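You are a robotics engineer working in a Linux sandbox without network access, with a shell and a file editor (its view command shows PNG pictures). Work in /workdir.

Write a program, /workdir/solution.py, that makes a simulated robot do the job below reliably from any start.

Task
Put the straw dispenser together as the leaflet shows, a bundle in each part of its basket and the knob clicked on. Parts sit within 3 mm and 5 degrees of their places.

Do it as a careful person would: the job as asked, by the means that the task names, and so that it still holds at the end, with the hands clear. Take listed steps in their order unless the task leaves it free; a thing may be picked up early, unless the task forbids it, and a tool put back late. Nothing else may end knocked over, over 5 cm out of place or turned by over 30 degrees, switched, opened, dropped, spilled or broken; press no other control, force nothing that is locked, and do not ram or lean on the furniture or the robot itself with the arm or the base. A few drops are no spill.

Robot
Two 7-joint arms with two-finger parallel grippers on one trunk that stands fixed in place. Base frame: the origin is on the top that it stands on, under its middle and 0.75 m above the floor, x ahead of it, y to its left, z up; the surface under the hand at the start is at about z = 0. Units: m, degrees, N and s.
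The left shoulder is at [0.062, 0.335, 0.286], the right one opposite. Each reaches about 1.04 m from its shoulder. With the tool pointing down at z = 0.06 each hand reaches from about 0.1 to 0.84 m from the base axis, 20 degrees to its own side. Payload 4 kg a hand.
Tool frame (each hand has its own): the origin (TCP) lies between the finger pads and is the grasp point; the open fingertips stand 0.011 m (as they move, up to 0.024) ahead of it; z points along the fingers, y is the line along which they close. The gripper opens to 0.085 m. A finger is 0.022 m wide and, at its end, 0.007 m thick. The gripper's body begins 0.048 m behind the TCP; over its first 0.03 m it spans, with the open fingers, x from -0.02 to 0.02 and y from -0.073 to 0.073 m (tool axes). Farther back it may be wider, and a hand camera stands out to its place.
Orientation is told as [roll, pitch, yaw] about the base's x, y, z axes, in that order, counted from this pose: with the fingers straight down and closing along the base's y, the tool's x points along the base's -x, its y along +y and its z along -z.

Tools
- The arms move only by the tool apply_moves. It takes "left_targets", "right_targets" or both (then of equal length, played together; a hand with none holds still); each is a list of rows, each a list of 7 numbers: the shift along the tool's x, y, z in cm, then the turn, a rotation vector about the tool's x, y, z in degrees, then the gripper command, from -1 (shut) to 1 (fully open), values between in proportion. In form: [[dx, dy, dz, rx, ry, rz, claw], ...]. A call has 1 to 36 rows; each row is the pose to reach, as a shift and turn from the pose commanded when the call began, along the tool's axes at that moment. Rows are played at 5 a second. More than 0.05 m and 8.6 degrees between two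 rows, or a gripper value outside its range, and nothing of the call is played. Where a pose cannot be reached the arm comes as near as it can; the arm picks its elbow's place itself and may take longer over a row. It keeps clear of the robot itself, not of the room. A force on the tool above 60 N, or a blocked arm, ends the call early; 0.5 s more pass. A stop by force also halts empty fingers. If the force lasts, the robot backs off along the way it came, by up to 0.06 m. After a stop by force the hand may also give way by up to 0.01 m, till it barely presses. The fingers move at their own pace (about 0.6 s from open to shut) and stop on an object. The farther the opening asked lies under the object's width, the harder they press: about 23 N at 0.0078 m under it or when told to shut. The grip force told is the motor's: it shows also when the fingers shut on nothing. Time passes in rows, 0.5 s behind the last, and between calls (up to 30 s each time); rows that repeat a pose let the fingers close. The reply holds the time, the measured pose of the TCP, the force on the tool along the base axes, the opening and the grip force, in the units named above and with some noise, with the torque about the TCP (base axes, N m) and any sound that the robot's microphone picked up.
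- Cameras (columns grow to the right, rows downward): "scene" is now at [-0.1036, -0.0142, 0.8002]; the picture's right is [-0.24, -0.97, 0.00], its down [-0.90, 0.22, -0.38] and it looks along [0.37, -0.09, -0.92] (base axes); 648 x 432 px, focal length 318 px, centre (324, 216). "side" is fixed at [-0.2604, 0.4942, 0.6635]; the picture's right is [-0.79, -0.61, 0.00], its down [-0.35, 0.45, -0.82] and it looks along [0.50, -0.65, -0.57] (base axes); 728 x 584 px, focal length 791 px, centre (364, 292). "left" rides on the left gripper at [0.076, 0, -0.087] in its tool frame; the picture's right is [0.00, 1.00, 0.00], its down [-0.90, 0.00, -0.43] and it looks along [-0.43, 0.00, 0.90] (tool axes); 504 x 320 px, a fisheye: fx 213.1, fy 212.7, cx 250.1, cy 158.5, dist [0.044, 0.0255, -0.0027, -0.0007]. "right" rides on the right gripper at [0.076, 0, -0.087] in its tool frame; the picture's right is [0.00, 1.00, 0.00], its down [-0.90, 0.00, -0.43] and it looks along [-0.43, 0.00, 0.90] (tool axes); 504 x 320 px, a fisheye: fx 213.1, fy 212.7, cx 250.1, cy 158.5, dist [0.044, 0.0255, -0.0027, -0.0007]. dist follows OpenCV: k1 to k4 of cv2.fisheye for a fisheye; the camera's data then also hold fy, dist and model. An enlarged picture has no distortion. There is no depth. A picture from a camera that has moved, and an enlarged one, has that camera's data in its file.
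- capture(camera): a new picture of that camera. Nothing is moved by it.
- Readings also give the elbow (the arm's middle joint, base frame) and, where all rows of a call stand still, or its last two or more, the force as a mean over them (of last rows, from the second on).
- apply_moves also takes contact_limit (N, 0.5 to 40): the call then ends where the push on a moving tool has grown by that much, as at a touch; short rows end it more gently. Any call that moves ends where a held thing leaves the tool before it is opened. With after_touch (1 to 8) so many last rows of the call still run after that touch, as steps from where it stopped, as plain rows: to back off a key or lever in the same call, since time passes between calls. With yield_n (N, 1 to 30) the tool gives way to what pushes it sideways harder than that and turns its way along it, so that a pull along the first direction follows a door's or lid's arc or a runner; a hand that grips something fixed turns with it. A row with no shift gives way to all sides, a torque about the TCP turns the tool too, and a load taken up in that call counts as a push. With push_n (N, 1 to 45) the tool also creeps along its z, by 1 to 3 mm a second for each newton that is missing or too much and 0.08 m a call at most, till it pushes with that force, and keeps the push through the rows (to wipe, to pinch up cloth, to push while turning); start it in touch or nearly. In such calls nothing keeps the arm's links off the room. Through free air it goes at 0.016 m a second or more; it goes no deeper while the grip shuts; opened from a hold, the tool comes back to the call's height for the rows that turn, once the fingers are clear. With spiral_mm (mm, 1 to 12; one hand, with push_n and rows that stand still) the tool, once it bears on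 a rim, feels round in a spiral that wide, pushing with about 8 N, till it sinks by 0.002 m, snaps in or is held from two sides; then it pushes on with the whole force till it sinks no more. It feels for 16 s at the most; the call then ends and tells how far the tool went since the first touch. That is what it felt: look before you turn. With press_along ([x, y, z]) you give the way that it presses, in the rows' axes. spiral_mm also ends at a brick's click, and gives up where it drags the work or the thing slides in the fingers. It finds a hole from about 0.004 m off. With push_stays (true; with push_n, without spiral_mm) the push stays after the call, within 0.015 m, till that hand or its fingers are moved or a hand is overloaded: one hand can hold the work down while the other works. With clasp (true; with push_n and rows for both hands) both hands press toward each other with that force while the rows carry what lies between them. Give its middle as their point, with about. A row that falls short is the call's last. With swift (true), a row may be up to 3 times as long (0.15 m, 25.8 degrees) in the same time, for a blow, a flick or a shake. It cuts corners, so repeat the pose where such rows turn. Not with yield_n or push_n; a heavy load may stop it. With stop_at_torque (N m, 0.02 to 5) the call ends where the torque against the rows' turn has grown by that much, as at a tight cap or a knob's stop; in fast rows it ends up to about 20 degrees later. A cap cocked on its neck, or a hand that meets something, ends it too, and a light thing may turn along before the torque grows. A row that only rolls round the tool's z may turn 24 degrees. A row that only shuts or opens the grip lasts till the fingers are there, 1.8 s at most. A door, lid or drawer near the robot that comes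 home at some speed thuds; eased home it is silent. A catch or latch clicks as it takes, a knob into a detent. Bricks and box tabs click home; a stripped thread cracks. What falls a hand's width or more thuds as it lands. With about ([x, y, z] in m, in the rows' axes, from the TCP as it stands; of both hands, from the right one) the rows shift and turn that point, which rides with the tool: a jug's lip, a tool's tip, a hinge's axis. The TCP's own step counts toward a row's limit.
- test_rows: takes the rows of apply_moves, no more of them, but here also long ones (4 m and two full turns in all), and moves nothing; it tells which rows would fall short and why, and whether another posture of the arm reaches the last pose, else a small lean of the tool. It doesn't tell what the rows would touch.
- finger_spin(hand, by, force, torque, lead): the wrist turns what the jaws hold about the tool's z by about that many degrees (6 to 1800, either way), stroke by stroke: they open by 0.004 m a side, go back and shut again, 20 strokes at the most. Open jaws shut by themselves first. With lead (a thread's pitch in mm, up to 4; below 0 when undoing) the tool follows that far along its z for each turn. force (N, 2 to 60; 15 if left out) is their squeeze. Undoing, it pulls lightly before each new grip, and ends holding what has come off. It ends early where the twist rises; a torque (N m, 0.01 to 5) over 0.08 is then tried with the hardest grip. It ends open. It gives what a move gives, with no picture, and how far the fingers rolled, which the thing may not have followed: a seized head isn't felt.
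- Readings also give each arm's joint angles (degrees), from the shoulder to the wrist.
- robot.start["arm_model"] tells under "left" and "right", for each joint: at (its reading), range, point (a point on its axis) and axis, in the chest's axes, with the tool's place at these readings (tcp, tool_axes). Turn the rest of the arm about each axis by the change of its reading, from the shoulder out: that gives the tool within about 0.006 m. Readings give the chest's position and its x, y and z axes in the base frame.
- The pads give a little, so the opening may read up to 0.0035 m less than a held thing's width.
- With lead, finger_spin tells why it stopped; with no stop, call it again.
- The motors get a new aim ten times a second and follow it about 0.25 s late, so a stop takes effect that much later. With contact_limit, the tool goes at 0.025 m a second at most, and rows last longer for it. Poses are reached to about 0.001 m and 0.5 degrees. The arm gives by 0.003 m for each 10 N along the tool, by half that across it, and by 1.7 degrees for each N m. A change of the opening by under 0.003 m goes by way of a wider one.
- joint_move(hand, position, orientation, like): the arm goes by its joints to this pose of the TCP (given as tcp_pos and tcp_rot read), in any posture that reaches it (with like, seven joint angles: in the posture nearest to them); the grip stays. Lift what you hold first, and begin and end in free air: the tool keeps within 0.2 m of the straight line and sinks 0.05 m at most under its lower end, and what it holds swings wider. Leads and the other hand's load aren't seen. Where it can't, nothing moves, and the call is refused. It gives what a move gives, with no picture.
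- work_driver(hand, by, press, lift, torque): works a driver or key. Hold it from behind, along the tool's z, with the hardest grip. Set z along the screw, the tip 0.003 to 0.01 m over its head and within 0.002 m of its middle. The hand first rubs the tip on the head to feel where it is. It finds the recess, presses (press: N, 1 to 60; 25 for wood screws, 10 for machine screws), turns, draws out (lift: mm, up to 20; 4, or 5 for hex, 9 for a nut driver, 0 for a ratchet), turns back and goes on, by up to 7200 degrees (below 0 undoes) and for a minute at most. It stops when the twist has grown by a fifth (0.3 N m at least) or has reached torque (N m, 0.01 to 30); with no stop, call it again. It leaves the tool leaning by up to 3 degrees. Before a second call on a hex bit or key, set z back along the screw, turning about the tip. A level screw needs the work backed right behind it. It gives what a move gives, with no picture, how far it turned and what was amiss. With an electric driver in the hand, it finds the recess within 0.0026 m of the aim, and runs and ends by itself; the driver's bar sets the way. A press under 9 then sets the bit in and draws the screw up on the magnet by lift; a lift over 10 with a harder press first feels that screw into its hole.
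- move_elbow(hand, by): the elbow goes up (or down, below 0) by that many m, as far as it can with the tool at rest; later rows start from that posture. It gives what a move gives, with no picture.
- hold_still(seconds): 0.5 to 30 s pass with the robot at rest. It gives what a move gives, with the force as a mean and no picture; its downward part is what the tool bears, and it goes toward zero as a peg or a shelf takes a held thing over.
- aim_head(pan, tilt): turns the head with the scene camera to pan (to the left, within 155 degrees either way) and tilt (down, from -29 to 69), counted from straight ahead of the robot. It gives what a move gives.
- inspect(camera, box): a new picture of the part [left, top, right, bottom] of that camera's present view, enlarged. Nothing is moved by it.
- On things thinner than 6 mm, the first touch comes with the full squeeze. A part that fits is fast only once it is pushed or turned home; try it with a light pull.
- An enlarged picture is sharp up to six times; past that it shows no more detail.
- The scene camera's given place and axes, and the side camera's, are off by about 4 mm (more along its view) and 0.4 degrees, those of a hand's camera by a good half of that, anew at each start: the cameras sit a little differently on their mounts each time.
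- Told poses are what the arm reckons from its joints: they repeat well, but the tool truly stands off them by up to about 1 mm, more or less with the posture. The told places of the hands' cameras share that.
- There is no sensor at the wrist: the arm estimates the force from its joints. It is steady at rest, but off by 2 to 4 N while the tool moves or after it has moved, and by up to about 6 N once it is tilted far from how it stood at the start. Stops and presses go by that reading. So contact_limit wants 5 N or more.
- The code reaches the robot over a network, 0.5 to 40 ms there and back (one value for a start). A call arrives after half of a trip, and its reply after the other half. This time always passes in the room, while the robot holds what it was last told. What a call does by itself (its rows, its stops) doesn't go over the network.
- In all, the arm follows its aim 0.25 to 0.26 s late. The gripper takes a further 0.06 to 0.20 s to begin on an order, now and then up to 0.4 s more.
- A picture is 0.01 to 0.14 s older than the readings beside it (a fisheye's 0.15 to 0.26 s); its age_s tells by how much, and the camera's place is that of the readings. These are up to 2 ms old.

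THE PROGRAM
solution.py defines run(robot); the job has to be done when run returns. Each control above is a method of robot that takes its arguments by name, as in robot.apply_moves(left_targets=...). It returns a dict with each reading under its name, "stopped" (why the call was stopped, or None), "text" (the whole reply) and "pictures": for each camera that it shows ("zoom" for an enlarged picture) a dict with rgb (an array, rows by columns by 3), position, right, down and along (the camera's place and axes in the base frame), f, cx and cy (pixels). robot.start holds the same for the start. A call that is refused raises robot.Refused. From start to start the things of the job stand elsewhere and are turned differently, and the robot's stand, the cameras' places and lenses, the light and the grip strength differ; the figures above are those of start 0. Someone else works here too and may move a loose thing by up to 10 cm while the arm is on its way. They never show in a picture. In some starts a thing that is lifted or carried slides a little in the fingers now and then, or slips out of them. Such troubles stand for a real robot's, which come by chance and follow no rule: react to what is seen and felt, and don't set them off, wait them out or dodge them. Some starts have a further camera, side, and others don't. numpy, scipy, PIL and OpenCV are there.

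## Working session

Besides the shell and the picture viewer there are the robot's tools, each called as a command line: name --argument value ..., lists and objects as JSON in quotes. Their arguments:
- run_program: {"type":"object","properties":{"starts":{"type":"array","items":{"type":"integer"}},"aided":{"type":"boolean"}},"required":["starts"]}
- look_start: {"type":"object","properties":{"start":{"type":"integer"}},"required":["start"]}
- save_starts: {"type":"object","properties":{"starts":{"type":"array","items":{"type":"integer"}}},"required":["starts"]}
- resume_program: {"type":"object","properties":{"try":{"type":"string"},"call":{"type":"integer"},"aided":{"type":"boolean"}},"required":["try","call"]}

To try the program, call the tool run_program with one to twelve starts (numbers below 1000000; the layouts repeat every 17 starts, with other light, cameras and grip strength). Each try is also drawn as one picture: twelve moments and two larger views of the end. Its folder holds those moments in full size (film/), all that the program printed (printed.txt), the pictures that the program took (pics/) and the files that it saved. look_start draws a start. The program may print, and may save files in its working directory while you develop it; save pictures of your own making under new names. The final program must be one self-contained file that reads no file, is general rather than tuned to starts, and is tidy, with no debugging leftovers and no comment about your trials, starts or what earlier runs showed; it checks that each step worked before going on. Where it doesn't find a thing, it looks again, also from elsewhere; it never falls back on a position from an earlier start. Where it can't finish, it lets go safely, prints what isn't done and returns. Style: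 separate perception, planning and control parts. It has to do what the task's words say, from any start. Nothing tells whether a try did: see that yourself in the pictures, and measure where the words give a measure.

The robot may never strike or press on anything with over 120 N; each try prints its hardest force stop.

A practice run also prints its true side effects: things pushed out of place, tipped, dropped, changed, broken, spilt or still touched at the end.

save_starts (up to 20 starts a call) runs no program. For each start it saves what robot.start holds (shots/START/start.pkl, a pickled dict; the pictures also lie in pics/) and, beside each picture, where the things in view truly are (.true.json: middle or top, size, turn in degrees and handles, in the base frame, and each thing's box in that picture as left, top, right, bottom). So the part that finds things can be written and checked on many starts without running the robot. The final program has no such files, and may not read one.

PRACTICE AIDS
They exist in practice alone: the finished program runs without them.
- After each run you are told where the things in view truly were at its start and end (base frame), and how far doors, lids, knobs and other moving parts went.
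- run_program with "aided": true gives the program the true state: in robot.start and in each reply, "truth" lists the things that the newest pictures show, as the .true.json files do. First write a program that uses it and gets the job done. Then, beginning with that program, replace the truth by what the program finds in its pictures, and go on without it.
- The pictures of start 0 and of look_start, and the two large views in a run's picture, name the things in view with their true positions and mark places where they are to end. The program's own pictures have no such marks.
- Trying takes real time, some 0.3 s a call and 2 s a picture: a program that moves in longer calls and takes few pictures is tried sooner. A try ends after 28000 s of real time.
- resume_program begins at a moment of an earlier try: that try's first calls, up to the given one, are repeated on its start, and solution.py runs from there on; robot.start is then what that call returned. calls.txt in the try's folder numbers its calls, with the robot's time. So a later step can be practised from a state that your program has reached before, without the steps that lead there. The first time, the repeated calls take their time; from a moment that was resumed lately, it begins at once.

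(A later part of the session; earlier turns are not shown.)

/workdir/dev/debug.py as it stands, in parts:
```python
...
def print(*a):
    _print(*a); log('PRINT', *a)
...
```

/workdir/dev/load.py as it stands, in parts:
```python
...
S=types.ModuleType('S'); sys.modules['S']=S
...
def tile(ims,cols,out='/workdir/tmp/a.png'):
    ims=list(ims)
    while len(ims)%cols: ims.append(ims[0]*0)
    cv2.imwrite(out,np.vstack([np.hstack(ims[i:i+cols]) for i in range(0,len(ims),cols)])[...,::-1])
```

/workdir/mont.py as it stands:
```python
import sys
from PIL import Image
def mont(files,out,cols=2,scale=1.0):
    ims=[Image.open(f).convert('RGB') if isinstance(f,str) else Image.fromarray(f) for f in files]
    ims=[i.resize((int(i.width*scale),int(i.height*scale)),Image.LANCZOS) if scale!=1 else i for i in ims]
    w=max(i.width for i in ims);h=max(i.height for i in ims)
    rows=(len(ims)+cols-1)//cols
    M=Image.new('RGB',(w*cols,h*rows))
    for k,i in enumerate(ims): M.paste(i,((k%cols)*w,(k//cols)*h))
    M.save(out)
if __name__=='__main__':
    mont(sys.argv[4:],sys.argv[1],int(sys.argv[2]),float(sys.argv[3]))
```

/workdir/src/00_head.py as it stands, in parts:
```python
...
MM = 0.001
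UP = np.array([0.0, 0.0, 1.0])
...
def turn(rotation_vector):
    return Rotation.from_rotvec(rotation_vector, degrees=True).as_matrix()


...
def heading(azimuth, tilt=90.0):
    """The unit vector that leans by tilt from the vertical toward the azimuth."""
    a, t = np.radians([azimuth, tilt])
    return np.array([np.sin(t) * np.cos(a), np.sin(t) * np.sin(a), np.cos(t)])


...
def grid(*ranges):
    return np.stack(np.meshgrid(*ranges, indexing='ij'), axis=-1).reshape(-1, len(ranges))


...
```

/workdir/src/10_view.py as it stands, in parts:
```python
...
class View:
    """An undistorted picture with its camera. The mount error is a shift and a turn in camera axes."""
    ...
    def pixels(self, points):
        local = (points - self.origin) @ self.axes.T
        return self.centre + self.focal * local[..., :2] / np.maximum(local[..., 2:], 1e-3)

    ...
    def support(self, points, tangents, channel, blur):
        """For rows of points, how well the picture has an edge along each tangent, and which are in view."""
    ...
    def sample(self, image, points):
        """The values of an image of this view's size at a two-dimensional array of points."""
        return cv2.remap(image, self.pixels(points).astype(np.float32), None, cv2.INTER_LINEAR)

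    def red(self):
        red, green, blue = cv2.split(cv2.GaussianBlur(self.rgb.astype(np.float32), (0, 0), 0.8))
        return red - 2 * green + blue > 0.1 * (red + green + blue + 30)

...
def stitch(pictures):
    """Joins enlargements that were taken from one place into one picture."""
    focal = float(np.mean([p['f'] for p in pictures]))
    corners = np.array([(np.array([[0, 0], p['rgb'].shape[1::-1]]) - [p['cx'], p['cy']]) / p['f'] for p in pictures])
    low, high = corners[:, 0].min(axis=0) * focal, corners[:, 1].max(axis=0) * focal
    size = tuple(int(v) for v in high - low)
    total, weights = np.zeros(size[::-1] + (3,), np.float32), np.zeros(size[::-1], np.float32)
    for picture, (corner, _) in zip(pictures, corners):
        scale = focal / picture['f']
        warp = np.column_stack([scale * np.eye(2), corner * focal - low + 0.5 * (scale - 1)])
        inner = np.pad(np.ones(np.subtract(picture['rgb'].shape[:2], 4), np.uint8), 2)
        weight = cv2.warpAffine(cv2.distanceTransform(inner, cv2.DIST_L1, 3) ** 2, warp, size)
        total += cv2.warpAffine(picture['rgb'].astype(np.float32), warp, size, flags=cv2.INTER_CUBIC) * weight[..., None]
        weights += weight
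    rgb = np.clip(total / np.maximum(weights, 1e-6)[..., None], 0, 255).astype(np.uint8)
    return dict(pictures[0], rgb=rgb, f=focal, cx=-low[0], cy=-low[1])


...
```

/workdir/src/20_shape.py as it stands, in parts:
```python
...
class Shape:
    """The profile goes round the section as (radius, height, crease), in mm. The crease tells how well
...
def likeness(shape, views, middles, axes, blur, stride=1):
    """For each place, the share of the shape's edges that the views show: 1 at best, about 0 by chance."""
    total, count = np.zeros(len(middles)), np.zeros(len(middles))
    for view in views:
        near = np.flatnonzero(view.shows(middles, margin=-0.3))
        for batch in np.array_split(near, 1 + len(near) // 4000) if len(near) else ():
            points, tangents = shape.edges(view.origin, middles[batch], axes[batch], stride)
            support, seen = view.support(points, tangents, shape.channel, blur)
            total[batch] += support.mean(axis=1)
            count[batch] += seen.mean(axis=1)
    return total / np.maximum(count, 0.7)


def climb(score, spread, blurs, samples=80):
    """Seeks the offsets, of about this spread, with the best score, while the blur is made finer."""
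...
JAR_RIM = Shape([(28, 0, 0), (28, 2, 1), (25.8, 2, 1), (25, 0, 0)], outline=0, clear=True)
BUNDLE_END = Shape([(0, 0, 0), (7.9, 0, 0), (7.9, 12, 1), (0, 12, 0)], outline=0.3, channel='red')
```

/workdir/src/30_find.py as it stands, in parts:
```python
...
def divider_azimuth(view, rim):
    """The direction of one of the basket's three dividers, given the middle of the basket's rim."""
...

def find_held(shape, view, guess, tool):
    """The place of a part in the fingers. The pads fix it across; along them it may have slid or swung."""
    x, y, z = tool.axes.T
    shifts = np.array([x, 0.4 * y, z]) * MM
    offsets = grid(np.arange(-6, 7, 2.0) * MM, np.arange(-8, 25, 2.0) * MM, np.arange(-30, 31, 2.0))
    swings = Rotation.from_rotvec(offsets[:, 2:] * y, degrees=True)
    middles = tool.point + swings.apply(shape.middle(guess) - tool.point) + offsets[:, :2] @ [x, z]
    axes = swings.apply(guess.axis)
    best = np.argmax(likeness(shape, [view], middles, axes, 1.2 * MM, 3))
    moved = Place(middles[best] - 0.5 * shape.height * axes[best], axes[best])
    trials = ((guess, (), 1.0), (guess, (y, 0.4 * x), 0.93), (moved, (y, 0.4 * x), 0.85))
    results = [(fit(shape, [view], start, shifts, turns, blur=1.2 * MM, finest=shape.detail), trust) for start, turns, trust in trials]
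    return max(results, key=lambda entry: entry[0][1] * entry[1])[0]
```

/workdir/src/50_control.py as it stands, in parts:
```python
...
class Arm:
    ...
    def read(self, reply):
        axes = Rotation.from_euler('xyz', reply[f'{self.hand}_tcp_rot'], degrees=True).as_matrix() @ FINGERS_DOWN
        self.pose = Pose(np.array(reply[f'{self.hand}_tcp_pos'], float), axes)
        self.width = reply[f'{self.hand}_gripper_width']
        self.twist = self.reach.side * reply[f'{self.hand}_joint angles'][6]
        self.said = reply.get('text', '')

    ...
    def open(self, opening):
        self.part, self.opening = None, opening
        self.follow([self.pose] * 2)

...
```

```bash
cd /workdir; grep -v "joint [lr]" runs/014_start8/log.txt | cut -c1-170 | head -150
```

```text
  62.1   36    25 survey foot [267.4 -187.8 11.0] tilt 0.0 (err [-0.6 0.2 0.0] tilt 0) 0.53
  62.1   36    25 survey jar [-18.8 -427.0 39.6] tilt 89.6 (err [-285.8 -357.0 -19.4] tilt 0) 0.44
  62.1   36    25 survey basket [134.7 99.7 74.8] tilt 0.1 (err [0.7 -0.3 -1.2] tilt 0) 0.57
  62.1   36    25 survey bundle [358.1 160.5 57.9] tilt 0.9 (err [0.1 -0.5 -1.1] tilt 0) 0.41
  62.1   36    25 survey bundle [358.4 264.0 57.9] tilt 0.8 (err [0.4 -1.0 -1.1] tilt 0) 0.40
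  62.1   36    25 survey bundle [359.1 212.0 57.7] tilt 1.8 (err [1.1 -1.0 -1.3] tilt 0) 0.37
  62.1   36    25 survey lid [237.3 265.1 19.2] tilt 0.9 (err [0.3 -0.9 0.2] tilt 0) 0.54
  62.1   36    25 survey knob [184.0 -96.0 11.5] tilt 1.2 (err [0.0 -0.0 -0.5] tilt 0) 0.61
  62.1   37    25    test right hand would fall short: row 6, 7, 8, 9, 10 (row 6: the arm would meet the robot's body; short by 0.043 m and 16.0 degrees; another posture 
  62.1   38    25    test right hand would fall short: row 5, 6, 7, 8, 9, 10, 11 (row 5: the arm would meet the robot's body; short by 0.021 m and 6.0 degrees; another po
  62.1   39    25    test right hand would fall short: row 6, 7, 8, 9, 10 (row 6: the arm would meet the robot's body; short by 0.035 m and 12.0 degrees; another posture 
  62.1   40    25    test right hand would fall short: row 5, 6, 7, 8, 9, 10, 11 (row 5: the arm would meet the robot's body; short by 0.011 m and 3.0 degrees; another po
  62.1   41    25    test right hand would fall short: row 5, 6, 7, 8, 9, 10, 11 (row 5: the arm would meet the robot's body; short by 0.023 m and 6.0 degrees; another po
  62.1   42    25    test right hand would fall short: row 6, 7, 8, 9, 10, 11 (row 6: the arm would meet the robot's body; short by 0.046 m and 18.0 degrees; another post
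  62.1   43    25    test right hand would fall short: row 6, 7, 8, 9, 10, 11 (row 6: the arm would meet the robot's body; short by 0.047 m and 18.0 degrees; another post
  62.1   44    25    test right hand would fall short: row 6, 7, 8, 9, 10 (row 6: the arm would meet the robot's body; short by 0.051 m and 19.0 degrees; another posture 
  62.1   45    25    test right hand would fall short: row 8, 9, 10, 11, 12, 13, 14 (row 8: the arm would meet the robot's body; short by 0.012 m and 8.0 degrees; another
  62.1   46    25    test right hand would fall short: row 9, 10, 11, 12, 13, 14 (row 9: the arm would meet the robot's body; short by 0.014 m and 13.0 degrees; another p
  62.1   47    25    test right hand would fall short: row 6, 7, 8, 9, 10 (row 6: the arm would meet the robot's body; short by 0.05 m and 19.0 degrees; another posture o
  62.1   48    25    test right hand would fall short: row 9, 10, 11, 12, 13, 14 (row 9: the arm would meet the robot's body; short by 0.016 m and 15.0 degrees; another p
  62.1   48    25 PRINT jar: the right hand finds nowhere to look from.
 124.9   70    38 survey foot [267.5 -187.9 11.0] tilt 0.0 (err [-0.5 0.1 0.0] tilt 0) 0.56
 124.9   70    38 survey jar [266.3 -69.9 59.4] tilt 0.2 (err [-0.7 0.1 0.4] tilt 0) 0.42
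 124.9   70    38 survey basket [134.7 99.5 74.7] tilt 0.3 (err [0.7 -0.5 -1.3] tilt 0) 0.59
 124.9   70    38 survey bundle [358.4 263.9 57.8] tilt 0.7 (err [0.4 -1.1 -1.2] tilt 0) 0.44
 124.9   70    38 survey bundle [358.1 160.4 58.0] tilt 1.1 (err [0.1 -0.6 -1.0] tilt 0) 0.40
 124.9   70    38 survey bundle [358.8 212.1 57.7] tilt 1.3 (err [0.8 -0.9 -1.3] tilt 0) 0.38
 124.9   70    38 survey lid [237.4 264.9 19.0] tilt 1.2 (err [0.4 -1.1 0.0] tilt 0) 0.56
 124.9   70    38 survey knob [184.0 -96.2 12.1] tilt 1.3 (err [-0.0 -0.2 0.1] tilt 0) 0.63
 147.2   78    38 pin jar [266.8 -70.5 57.8] tilt 0.0 (err [-0.2 -0.5 -1.2] tilt 0) 0.66 2
 147.2   79    38 plan jar left direct tilt 0 twist 87 slant 0 cost 0.00 to [267.5 -187.9 119.4]
 150.1   81    39 pick jar [267.2 -70.8 57.8] tilt 0.0 (err [0.2 -0.8 -1.2] tilt 0) 0.57 moved [0.4 -0.2 0.0]
 154.4   83    39     apply l [267.6 -70.7 110.9] F [-0.2, -0.3, 0.0] w 74.4 q37 [-37.8, 60.6] 
 158.6   87    39 grip jar 55.5
 162.5   91    39 sight_dispenser foot [268.2 -188.7 10.7] tilt 0.0 (err [0.2 -0.7 -0.3] tilt 0) 0.74 moved [-0.0 -0.1 -0.3]
 162.5   92    39 held jar [326.4 -140.6 136.5] tilt 0.9 (err [0.4 -0.6 -1.5] tilt 1) 0.53 moved [0.1 -0.6 0.0] 0.0
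 164.8   95    39 held jar [267.8 -188.6 101.3] tilt 0.1 (err [-0.2 -0.6 -1.7] tilt 0) 0.49 moved [0.1 -0.1 -0.1] 0.0
 171.4   99    39     apply l [268.2 -188.1 119.0] F [0.6, 0.7, 2.4] w 55.5 q37 [-35.9, 60.4] stopped in row 12 (left hand): the force on the tool changed by as much as w
 178.8  107    40 pin jar [268.7 -188.8 66.2] tilt 0.0 (err [-0.3 -0.8 -0.8] tilt 0) 0.44 2
 178.8  107    40 CHECK jar True
 195.5  116    41 pin basket [133.5 99.7 75.6] tilt 0.0 (err [-0.5 -0.3 -0.4] tilt 0) 0.79 2
 195.5  117    41 plan basket right direct tilt 0 twist 81 slant 0 cost 0.00 to [268.2 -188.7 159.9]
 199.1  119    41 pick basket [133.4 100.1 75.6] tilt 0.0 (err [-0.6 0.1 -0.4] tilt 0) 0.73 moved [-0.1 0.4 0.0]
 203.5  121    41     apply r [133.7 100.7 146.9] F [-0.3, 0.4, 1.5] w 34.4 q37 [-46.6, -109.0] 
 207.7  125    42 grip basket 5.9
 212.6  129    42 sight_dispenser rim [267.8 -187.9 124.4] tilt 0.0 (err [-1.2 0.1 57.4] tilt 0) 0.80 moved [-0.2 -0.1 -0.6]
 212.6  130    42 held basket [196.2 -162.3 117.5] tilt 0.3 (err [-0.8 0.7 -1.5] tilt 0) 0.68 moved [-0.2 -0.0 0.6] 0.0
 216.1  133    43 held basket [268.1 -188.8 221.5] tilt 0.2 (err [-0.9 0.2 -1.5] tilt 0) 0.69 moved [-0.0 0.5 0.3] 0.0
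 223.7  137    43     apply r [268.3 -187.8 240.4] F [-0.5, 0.1, 0.3] w 5.9 q37 [-41.1, -61.2] 
 228.2  138    43     apply r [269.1 -187.9 201.1] F [-0.9, 0.5, -0.2] w 5.9 q37 [-42.2, -66.2] 
 232.7  139    43     apply r [268.1 -187.6 161.2] F [-0.1, -0.2, 1.1] w 5.9 q37 [-41.4, -74.8] 
 233.6  140    43     apply r [268.4 -187.6 159.1] F [0.1, 0.1, 3.3] w 5.9 q37 [-41.3, -75.3] 
 240.5  148    43 pin basket [268.6 -188.0 87.9] tilt 0.0 (err [-0.4 0.0 -0.1] tilt 0) 0.75 2
 240.5  148    43 dividers 117 0.64 [116.0]
 240.5  148    43 CHECK basket True
 246.6  154    44 pin bundle [357.3 265.2 58.1] tilt 0.0 (err [-0.7 0.2 -0.9] tilt 0) 0.50 2
 246.6  155    47 plan bundle 1 right direct tilt 0 twist -11 slant 0 cost 0.00 to [274.9 -177.0 152.4]
 253.9  157    47 pick bundle [357.1 265.5 58.1] tilt 0.0 (err [-0.9 0.5 -0.9] tilt 0) 0.52 moved [-0.3 0.3 0.0]
 258.2  159    47     apply r [356.8 265.2 122.0] F [-0.7, 2.1, 0.5] w 34.0 q37 [-52.7, -7.3] 
 262.4  163    47 grip bundle 1 15.9
 271.2  168    48 sight_dispenser rim [267.8 -188.4 124.2] tilt 0.0 (err [-1.2 0.6 57.2] tilt 0) 0.74 moved [0.4 0.2 -0.8]
 271.2  168    48 dividers 117 0.68 [116.0]
 271.2  169    48 held bundle [211.3 -235.1 154.9] tilt 1.4 (err [0.3 1.9 1.9] tilt 1) 0.67 moved [0.1 0.1 -3.3] 1.4
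 274.5  172    49 held bundle [274.5 -177.5 234.4] tilt 0.1 (err [-0.5 1.5 1.4] tilt 1) 0.67 moved [-0.1 0.1 0.9] 0.0
 282.1  176    49     apply r [274.4 -180.4 231.5] F [0.3, 1.7, 0.9] w 15.9 q37 [-101.1, -13.3] 
 286.6  177    49     apply r [273.9 -179.8 182.6] F [0.4, -0.8, 0.6] w 15.9 q37 [-90.6, -16.3] 
 289.5  178    49     apply r [273.9 -180.2 153.2] F [0.0, 0.6, 1.1] w 15.9 q37 [-82.5, -20.2] 
 294.9  183    49 sight_dispenser rim [268.1 -188.6 124.4] tilt 0.0 (err [0.1 0.4 57.4] tilt 0) 0.78 moved [-0.2 -0.1 -0.6]
 294.9  183    49 dividers 116 0.65 [116.0]
 294.9  183    49 CHECK bundle 1 True
 300.7  189    50 pin bundle [357.8 161.5 58.4] tilt 0.0 (err [-0.2 0.5 -0.6] tilt 0) 0.49 2
 300.7  190    53 plan bundle 2 right direct tilt 0 twist -16 slant 0 cost 0.00 to [273.8 -200.3 152.4]
 307.1  192    53 pick bundle [357.1 161.6 58.4] tilt 0.0 (err [-0.9 0.6 -0.6] tilt 0) 0.52 moved [-0.7 0.1 0.0]
 311.5  194    53     apply r [356.2 161.5 122.2] F [1.2, 0.2, 1.5] w 34.0 q37 [-60.5, -16.4] 
 315.7  198    53 grip bundle 2 15.9
 322.0  202    54 sight_dispenser rim [267.8 -188.5 124.3] tilt 0.0 (err [-0.2 0.5 57.3] tilt 0) 0.75 moved [-0.3 0.3 -0.7]
 322.0  202    54 dividers 116 0.75 [116.0]
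 322.0  203    54 held bundle [209.1 -237.8 152.6] tilt 0.4 (err [-0.9 0.2 -0.4] tilt 1) 0.64 moved [0.5 -0.4 -0.4] 0.0
 325.7  206    54 held bundle [255.1 -187.8 234.4] tilt 0.3 (err [0.1 0.2 -0.6] tilt 0) 0.64 moved [-0.3 0.3 0.2] 0.0
 333.3  210    54     apply r [255.6 -188.3 233.3] F [0.0, 0.4, -0.4] w 15.9 q37 [-106.2, -50.2] 
 337.8  211    54     apply r [254.1 -187.7 185.3] F [-0.1, 0.1, 0.5] w 15.9 q37 [-76.5, -51.5] 
 340.9  212    54     apply r [255.4 -187.3 152.2] F [-0.3, -0.1, 0.0] w 15.9 q37 [-66.7, -60.8] 
 345.7  217    54 sight_dispenser rim [267.9 -188.6 124.5] tilt 0.0 (err [-0.1 0.4 57.5] tilt 0) 0.81 moved [-0.1 -0.0 -0.5]
 345.7  217    54 dividers 116 0.69 [116.0]
 345.7  217    54 CHECK bundle 2 True
 352.1  223    55 pin bundle [357.0 213.1 57.6] tilt 0.0 (err [-1.0 0.1 -1.4] tilt 0) 0.47 2
 352.1  224    58 plan bundle 3 right direct tilt 0 twist 77 slant 0 cost 0.00 to [273.6 -200.3 152.4]
 357.8  226    58 pick bundle [357.1 213.0 57.6] tilt 0.0 (err [-0.9 0.0 -1.4] tilt 0) 0.51 moved [0.1 -0.1 0.0]
 362.2  228    58     apply r [357.9 213.7 121.9] F [0.2, 1.0, 0.6] w 34.0 q37 [-126.7, -50.1] 
 366.2  232    58 grip bundle 3 15.9
 372.0  236    58 sight_dispenser rim [267.8 -188.2 124.1] tilt 0.0 (err [-0.2 0.8 57.1] tilt 0) 0.75 moved [-0.1 -0.0 -0.9]
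 372.0  236    58 dividers 116 0.69 [116.0]
 372.0  237    58 held bundle [193.5 -161.3 126.9] tilt 0.3 (err [-0.5 -0.3 -1.1] tilt 0) 0.65 moved [0.6 0.1 0.0] 0.0
 375.2  240    59 held bundle [273.5 -200.4 236.4] tilt 0.2 (err [-0.5 -0.4 -0.6] tilt 0) 0.56 moved [0.0 0.6 -0.6] 0.0
 383.0  244    59     apply r [273.4 -200.0 233.7] F [1.2, 0.3, 2.0] w 15.9 q37 [-76.8, -75.1] 
 387.5  245    59     apply r [274.2 -199.6 185.0] F [-0.5, 0.8, 1.1] w 15.9 q37 [-98.8, -66.4] 
 390.6  246    59     apply r [274.2 -200.1 151.8] F [1.9, 0.2, 0.9] w 15.9 q37 [-106.3, -57.2] 
 395.9  251    59 sight_dispenser rim [267.7 -188.4 124.4] tilt 0.0 (err [-0.3 0.6 57.4] tilt 0) 0.74 moved [-0.4 -0.2 -0.6]
 395.9  251    59 dividers 117 0.69 [116.0]
 395.9  251    59 CHECK bundle 3 True
 402.3  257    60 pin lid [236.4 265.8 18.1] tilt 0.0 (err [-0.6 -0.2 -0.9] tilt 0) 0.76 2
 402.3  258    60 plan lid right direct tilt 0 twist 89 slant 0 cost 0.00 to [267.7 -188.4 146.9]
 406.5  260    60 pick lid [236.1 266.2 18.1] tilt 0.0 (err [-0.9 0.2 -0.9] tilt 0) 0.76 moved [-0.4 0.4 0.0]
 410.9  262    60     apply r [236.4 266.3 33.5] F [-0.3, -0.1, 0.3] w 74.4 q37 [-133.8, -61.3] 
 415.1  266    60 grip lid 54.8
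 420.7  270    60 sight_dispenser rim [267.7 -188.1 124.4] tilt 0.0 (err [-0.3 0.9 57.4] tilt 0) 0.75 moved [-0.2 -0.1 -0.6]
 420.7  271    61 held lid [208.9 -139.0 173.9] tilt 0.2 (err [-1.1 1.0 -1.1] tilt 0) 0.65 moved [0.0 -0.3 0.3] 0.0
 423.2  274    61 held lid [267.5 -188.2 194.9] tilt 0.4 (err [-0.5 0.8 -1.1] tilt 0) 0.69 moved [0.3 0.4 -0.0] 0.0
 429.0  276    61     apply r [268.4 -188.3 156.7] F [-0.1, 0.7, 0.2] w 54.8 q37 [-103.8, -60.1] 
 430.8  277    61     apply r [268.4 -189.0 146.3] F [0.3, 0.4, 1.8] w 54.8 q37 [-106.1, -57.4] stopped in row 6 (right hand): the force on the tool changed by as much as
 437.6  285    61 pin lid [267.6 -188.8 130.8] tilt 0.0 (err [-0.4 0.2 -0.2] tilt 0) 0.59 2
 437.6  285    61 CHECK lid True
 454.4  294    62 pin knob [184.4 -97.2 9.5] tilt 0.0 (err [0.4 -1.2 -2.5] tilt 0) 0.74 2
 454.4  295    63 plan knob left direct tilt 0 twist 91 slant 0 cost 0.31 to [267.7 -188.1 179.6]
 458.2  297    63 pick knob [184.7 -97.1 9.5] tilt 0.0 (err [0.7 -1.1 -2.5] tilt 0) 0.83 moved [0.3 0.1 0.0]
 462.6  299    63     apply l [185.6 -97.7 25.8] F [1.3, -0.6, 0.0] w 42.2 q37 [-39.2, 52.2] 
 465.7  302    63 grip knob 23.7
 470.2  306    63 sight_dispenser lid [268.2 -189.4 130.6] tilt 0.0 (err [0.2 -0.4 -0.4] tilt 0) 0.71 moved [-0.0 -0.0 -0.2]
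 470.2  307    63 held knob [326.4 -139.5 173.5] tilt 0.4 (err [0.4 -0.5 -2.5] tilt 0) 0.75 moved [-0.3 -0.2 -0.1] 0.0
 472.7  310    64 held knob [268.1 -189.4 195.9] tilt 0.1 (err [0.1 -0.4 -2.1] tilt 0) 0.73 moved [0.4 -0.5 -0.3] 0.0
 477.6  313    64     apply l [268.2 -188.8 177.7] F [-0.7, -1.3, 4.2] w 23.7 q37 [-43.8, 60.3] heard: snap
 484.3  321    64 pin knob [268.1 -189.0 162.0] tilt 0.0 (err [0.1 -0.0 -2.0] tilt 0) 0.72 2
 484.3  321    64 CHECK knob True
 484.3  321    64 PRINT The dispenser is together.
 490.4  323    64 END
```

```bash
cd /workdir; cat >> dev/load.py <<'E'

def unraw(r):
    v=S.View.__new__(S.View); v.camera=r['camera']; v.rgb=cv2.imdecode(r['jpg'],1); v.focal=r['focal']; v.centre=r['centre']
    v.origin=v.told_origin=r['origin']; v.axes=v.told_axes=r['axes']; v.edge_fields={}
    return v
def dump(run):
    D=pickle.load(open(glob.glob('/workdir/runs/%s*/dump.pkl'%run)[0],'rb'))
    for d in D: d['views']=[unraw(r) for r in d['views']]
    return D
E
cat > tmp/t1.py <<'E'
exec(open('/workdir/dev/load.py').read())
D=dump('014')
d=D[0]; V=d['views']
print([(v.camera,v.rgb.shape) for v in V])
img=V[0].rgb.copy()
c=S.grid(*S.WORK_AREA,[0.0])[[0,1,3,2]]
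cv2.polylines(img,[np.int32(V[0].pixels(c))],True,(255,255,0),1)
cv2.circle(img,tuple(np.int32(V[0].pixels(np.array([-0.0188,-0.427,0.04])))),8,(255,0,0),2)
cv2.imwrite('/workdir/tmp/a.png',img[...,::-1])
E
python3 tmp/t1.py; ls runs/014_start8/ runs/014_start8/pics | head -20;  ls runs/014_start8/pics | wc -l; ls -la --time-style=full-iso runs/014_start8 | head
```

```text
[('scene', (845, 1268, 3)), ('left', (504, 504, 3)), ('left', (504, 504, 3)), ('left', (504, 504, 3)), ('left', (504, 504, 3)), ('left', (504, 504, 3)), ('right', (504, 504, 3)), ('right', (504, 504, 3)), ('right', (504, 504, 3)), ('right', (504, 504, 3)), ('right', (504, 504, 3))]
runs/014_start8/:
calls.txt
dump.pkl
film
film.png
log.txt
pics
printed.txt
solution.py

runs/014_start8/pics:
000_left.json
000_left.png
000_right.json
000_right.png
000_scene.json
000_scene.png
000_side.json
000_side.png
009_scene.json
166
total 27188
drwxr-xr-x  4 agent agent     4096 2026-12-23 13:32:02.181835969 +0000 .
drwxr-xr-x 18 agent agent     4096 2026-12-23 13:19:28.433804178 +0000 ..
-rw-r--r--  1 agent agent     7137 1970-01-01 00:00:00.000000000 +0000 calls.txt
-rw-r--r--  1 agent agent 26198468 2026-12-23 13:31:26.517834465 +0000 dump.pkl
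drwxr-xr-x  2 agent agent     4096 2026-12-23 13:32:02.145835968 +0000 film
-rw-r--r--  1 agent agent  1501033 1970-01-01 00:00:00.000000000 +0000 film.png
-rw-r--r--  1 agent agent    13826 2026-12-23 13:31:26.517834465 +0000 log.txt
drwxr-xr-x  2 agent agent     4096 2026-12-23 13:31:20.793307821 +0000 pics
-rw-r--r--  1 agent agent       75 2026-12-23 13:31:21.341834247 +0000 printed.txt
```

View /workdir/tmp/a.png

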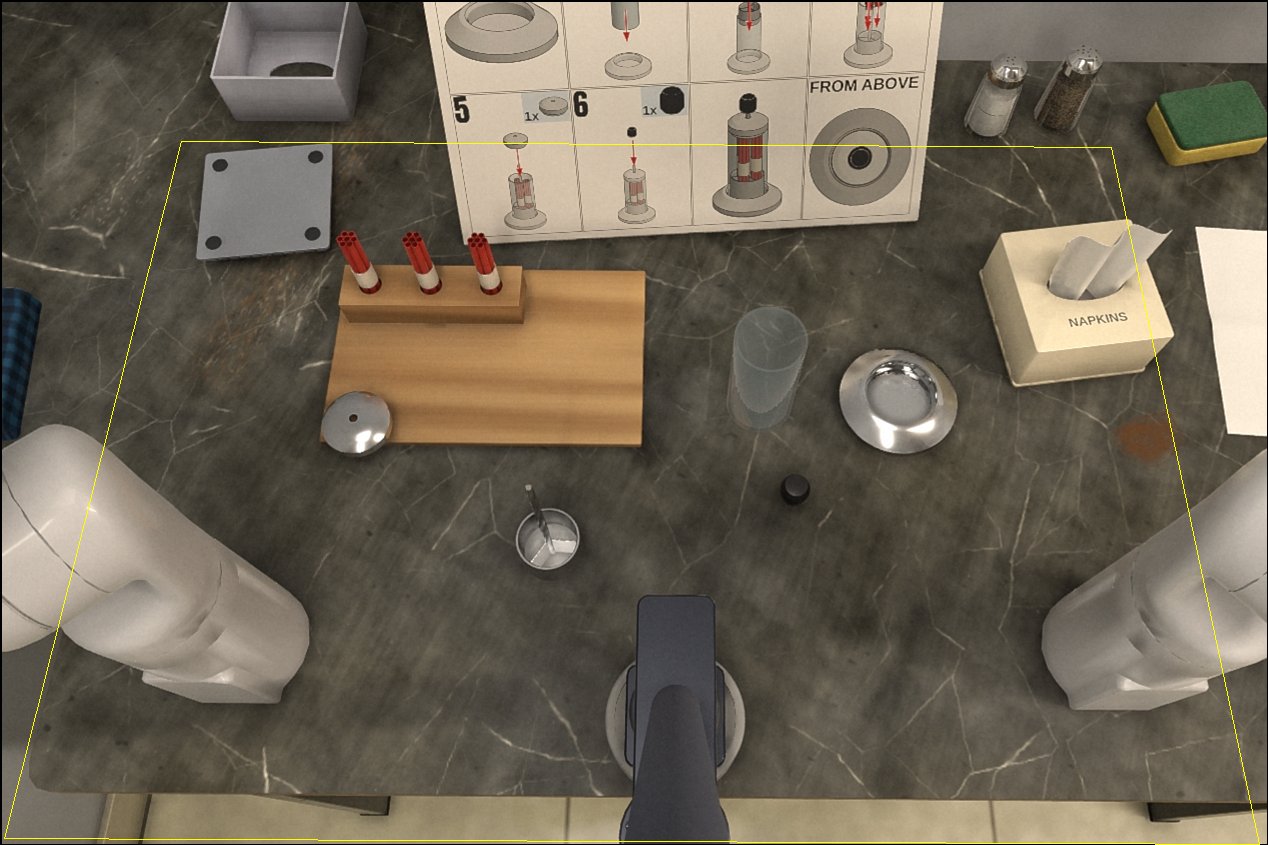

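```bash
cd /workdir; cat > tmp/t2.py <<'E'
exec(open('/workdir/dev/load.py').read())
D=dump('014')
ims=[]
for d in D:
    if d['call']>160 and d['tag'] in('sight_dispenser',) or (d['tag']=='held' and d['call'] in (172,206,240,274,310,95,133)):
        ims.append(cv2.resize(d['views'][0].rgb,(330,330),interpolation=cv2.INTER_AREA))
tile(ims,5)
E
python3 tmp/t2.py
```

```text
(no output)
```

View /workdir/tmp/a.png

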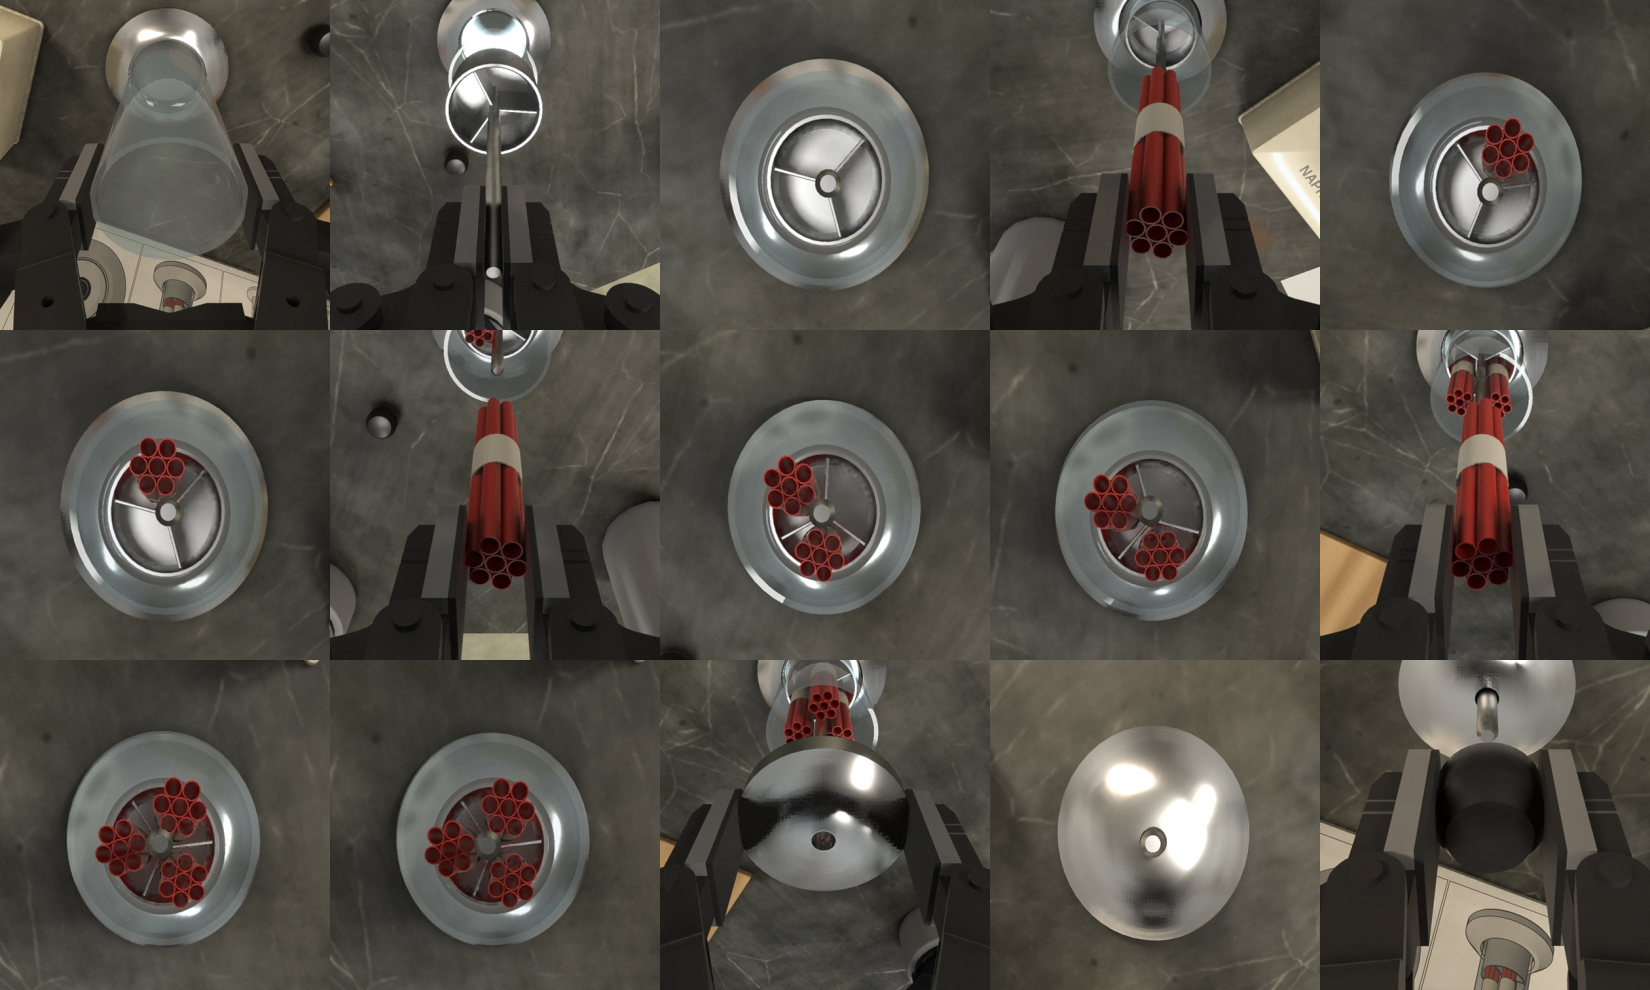

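```bash
cd /workdir; python3 - <<'E'
def sub(p,*pairs):
    s=open(p).read()
    for a,b in pairs:
        assert s.count(a)==1,(p,a,s.count(a))
        s=s.replace(a,b)
    open(p,'w').write(s)
open('dev/ed.py','w').write('''def sub(p,*pairs):
    p='/workdir/'+p; s=open(p).read()
    for a,b in pairs:
        assert s.count(a)==1,(p,a,s.count(a))
        s=s.replace(a,b)
    open(p,'w').write(s)
def between(p,a,b,new):
    p='/workdir/'+p; s=open(p).read()
    i=s.index(a); j=s.index(b,i) if b else len(s)
    open(p,'w').write(s[:i]+new+s[j:])
''')
sub('src/10_view.py',("""    return dict(pictures[0], rgb=rgb, f=focal, cx=-low[0], cy=-low[1])""","""    return dict(pictures[0], rgb=rgb[4:-4, 4:-4], f=focal, cx=-low[0] - 4, cy=-low[1] - 4)"""))
sub('src/20_shape.py',("return total / np.maximum(count, 0.7)","return total / np.maximum(count, 0.7 * min(len(views), 2))"),
 ("BUNDLE_END = Shape([(0, 0, 0), (7.9, 0, 0), (7.9, 12, 1), (0, 12, 0)], outline=0.3, channel='red')\n",""))
sub('src/30_find.py',("def find_held(",'''def find_straw_ends(view, guess):
    """The middle of an upright bundle's top, near the guess or higher, from the mouths of its seven straws."""
    outward = np.array([heading(azimuth) for azimuth in range(0, 360, 36)])
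    straws = np.array([np.zeros(3), *(5.4 * MM * heading(azimuth) for azimuth in range(0, 360, 60))])
    points, tangents = (straws[:, None] + 2.5 * MM * outward).reshape(-1, 3), np.tile(np.cross(UP, outward), (7, 1))
    toward_camera = (view.origin - guess) / (view.origin - guess)[2]

    def middles(x):
        return guess + x[:, :3] @ [[1, 0, 0], [0, 1, 0], toward_camera]

    def score(x, blur):
        spins = turn(x[:, 3:] * UP).transpose(0, 2, 1)
        return view.support(np.float32(points @ spins + middles(x)[:, None]), np.float32(tangents @ spins), 'colour', blur)[0].mean(axis=1)

    across = np.arange(-9, 9.1, 1.0) * MM
    trials = grid(across, across, [0, 0.017, 0.034], np.arange(0, 60, 10.0))
    start = trials[np.argmax(score(trials, 0.5 * MM))]
    offset, best = climb(lambda x, blur: score(start + x, blur), [0.5 * MM, 0.5 * MM, 6 * MM, 4], np.geomspace(0.5 * MM, 0.2 * MM, 8))
    return middles((start + offset)[None])[0], best


def find_held('''))
E
cat > tmp/t3.py <<'E'
exec(open('/workdir/dev/load.py').read())
for run in ('013','014'):
  for d in dump(run):
    if d['tag']=='sight_dispenser' and d['shape']=='rim' and d['call']>140:
        v=d['views'][0]; b=d['place'][0]*[1,1,0]
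        az,_=S.divider_azimuth(v,b+0.048*S.UP); out=[]
        for a in (60,180,300):
            g=b+0.013*S.heading(az+a)+0.117*S.UP; t=time.time()
            m,s=S.find_straw_ends(v,g)
            patch = S.grid(*[np.linspace(-4, 4, 9) * S.MM] * 2, [0.0])[None]
            out.append('%s %.2f red %.2f'%((m-g)*1000,s,v.sample(np.float32(v.red()), g + patch).mean()))
        print(d['call'],' | '.join(out),'%.2f'%(time.time()-t))
E
python3 tmp/t3.py
```

```text
329 [ 9.01  2.32 40.01] 0.25 red 0.00 | [-1.68  8.41 26.27] 0.21 red 0.00 | [-3.78 -6.86 32.82] 0.24 red 0.00 0.03
344 [ 7.49 -5.14 35.73] 0.22 red 0.00 | [-0.75  0.96 -5.51] 0.60 red 0.96 | [ -8.25 -10.54  44.85] 0.28 red 0.00 0.03
168 [11.5  -6.11 28.14] 0.17 red 0.00 | [-7.38  6.13 27.58] 0.16 red 0.00 | [-9.55 -6.9  56.19] 0.24 red 0.00 0.03
183 [ 9.81  3.53 40.09] 0.25 red 0.00 | [-7.21  6.6   9.92] 0.19 red 0.00 | [ 1.24 -0.26 -4.13] 0.61 red 1.00 0.03
202 [11.64 -6.11 38.21] 0.24 red 0.00 | [ 0.99 11.27 28.66] 0.24 red 0.00 | [ 1.2  -0.13 -5.36] 0.62 red 1.00 0.04
217 [ 1.13  0.64 -4.79] 0.61 red 0.96 | [-5.28 12.23 28.01] 0.28 red 0.00 | [ 1.26 -0.03 -5.04] 0.57 red 1.00 0.03
236 [ 1.28  0.4  -5.58] 0.59 red 0.97 | [ 0.49 10.3  20.34] 0.18 red 0.00 | [ 1.33 -0.18 -4.57] 0.58 red 1.00 0.03
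251 [2.02 0.64 0.43] 0.57 red 0.97 | [-0.46  0.53 -3.84] 0.61 red 0.98 | [ 1.53 -0.36 -2.97] 0.57 red 1.00 0.03
270 [ 1.34  0.8  -5.23] 0.60 red 0.97 | [-0.47  0.55 -4.5 ] 0.60 red 0.99 | [ 1.5  -0.34 -2.33] 0.57 red 1.00 0.03
```

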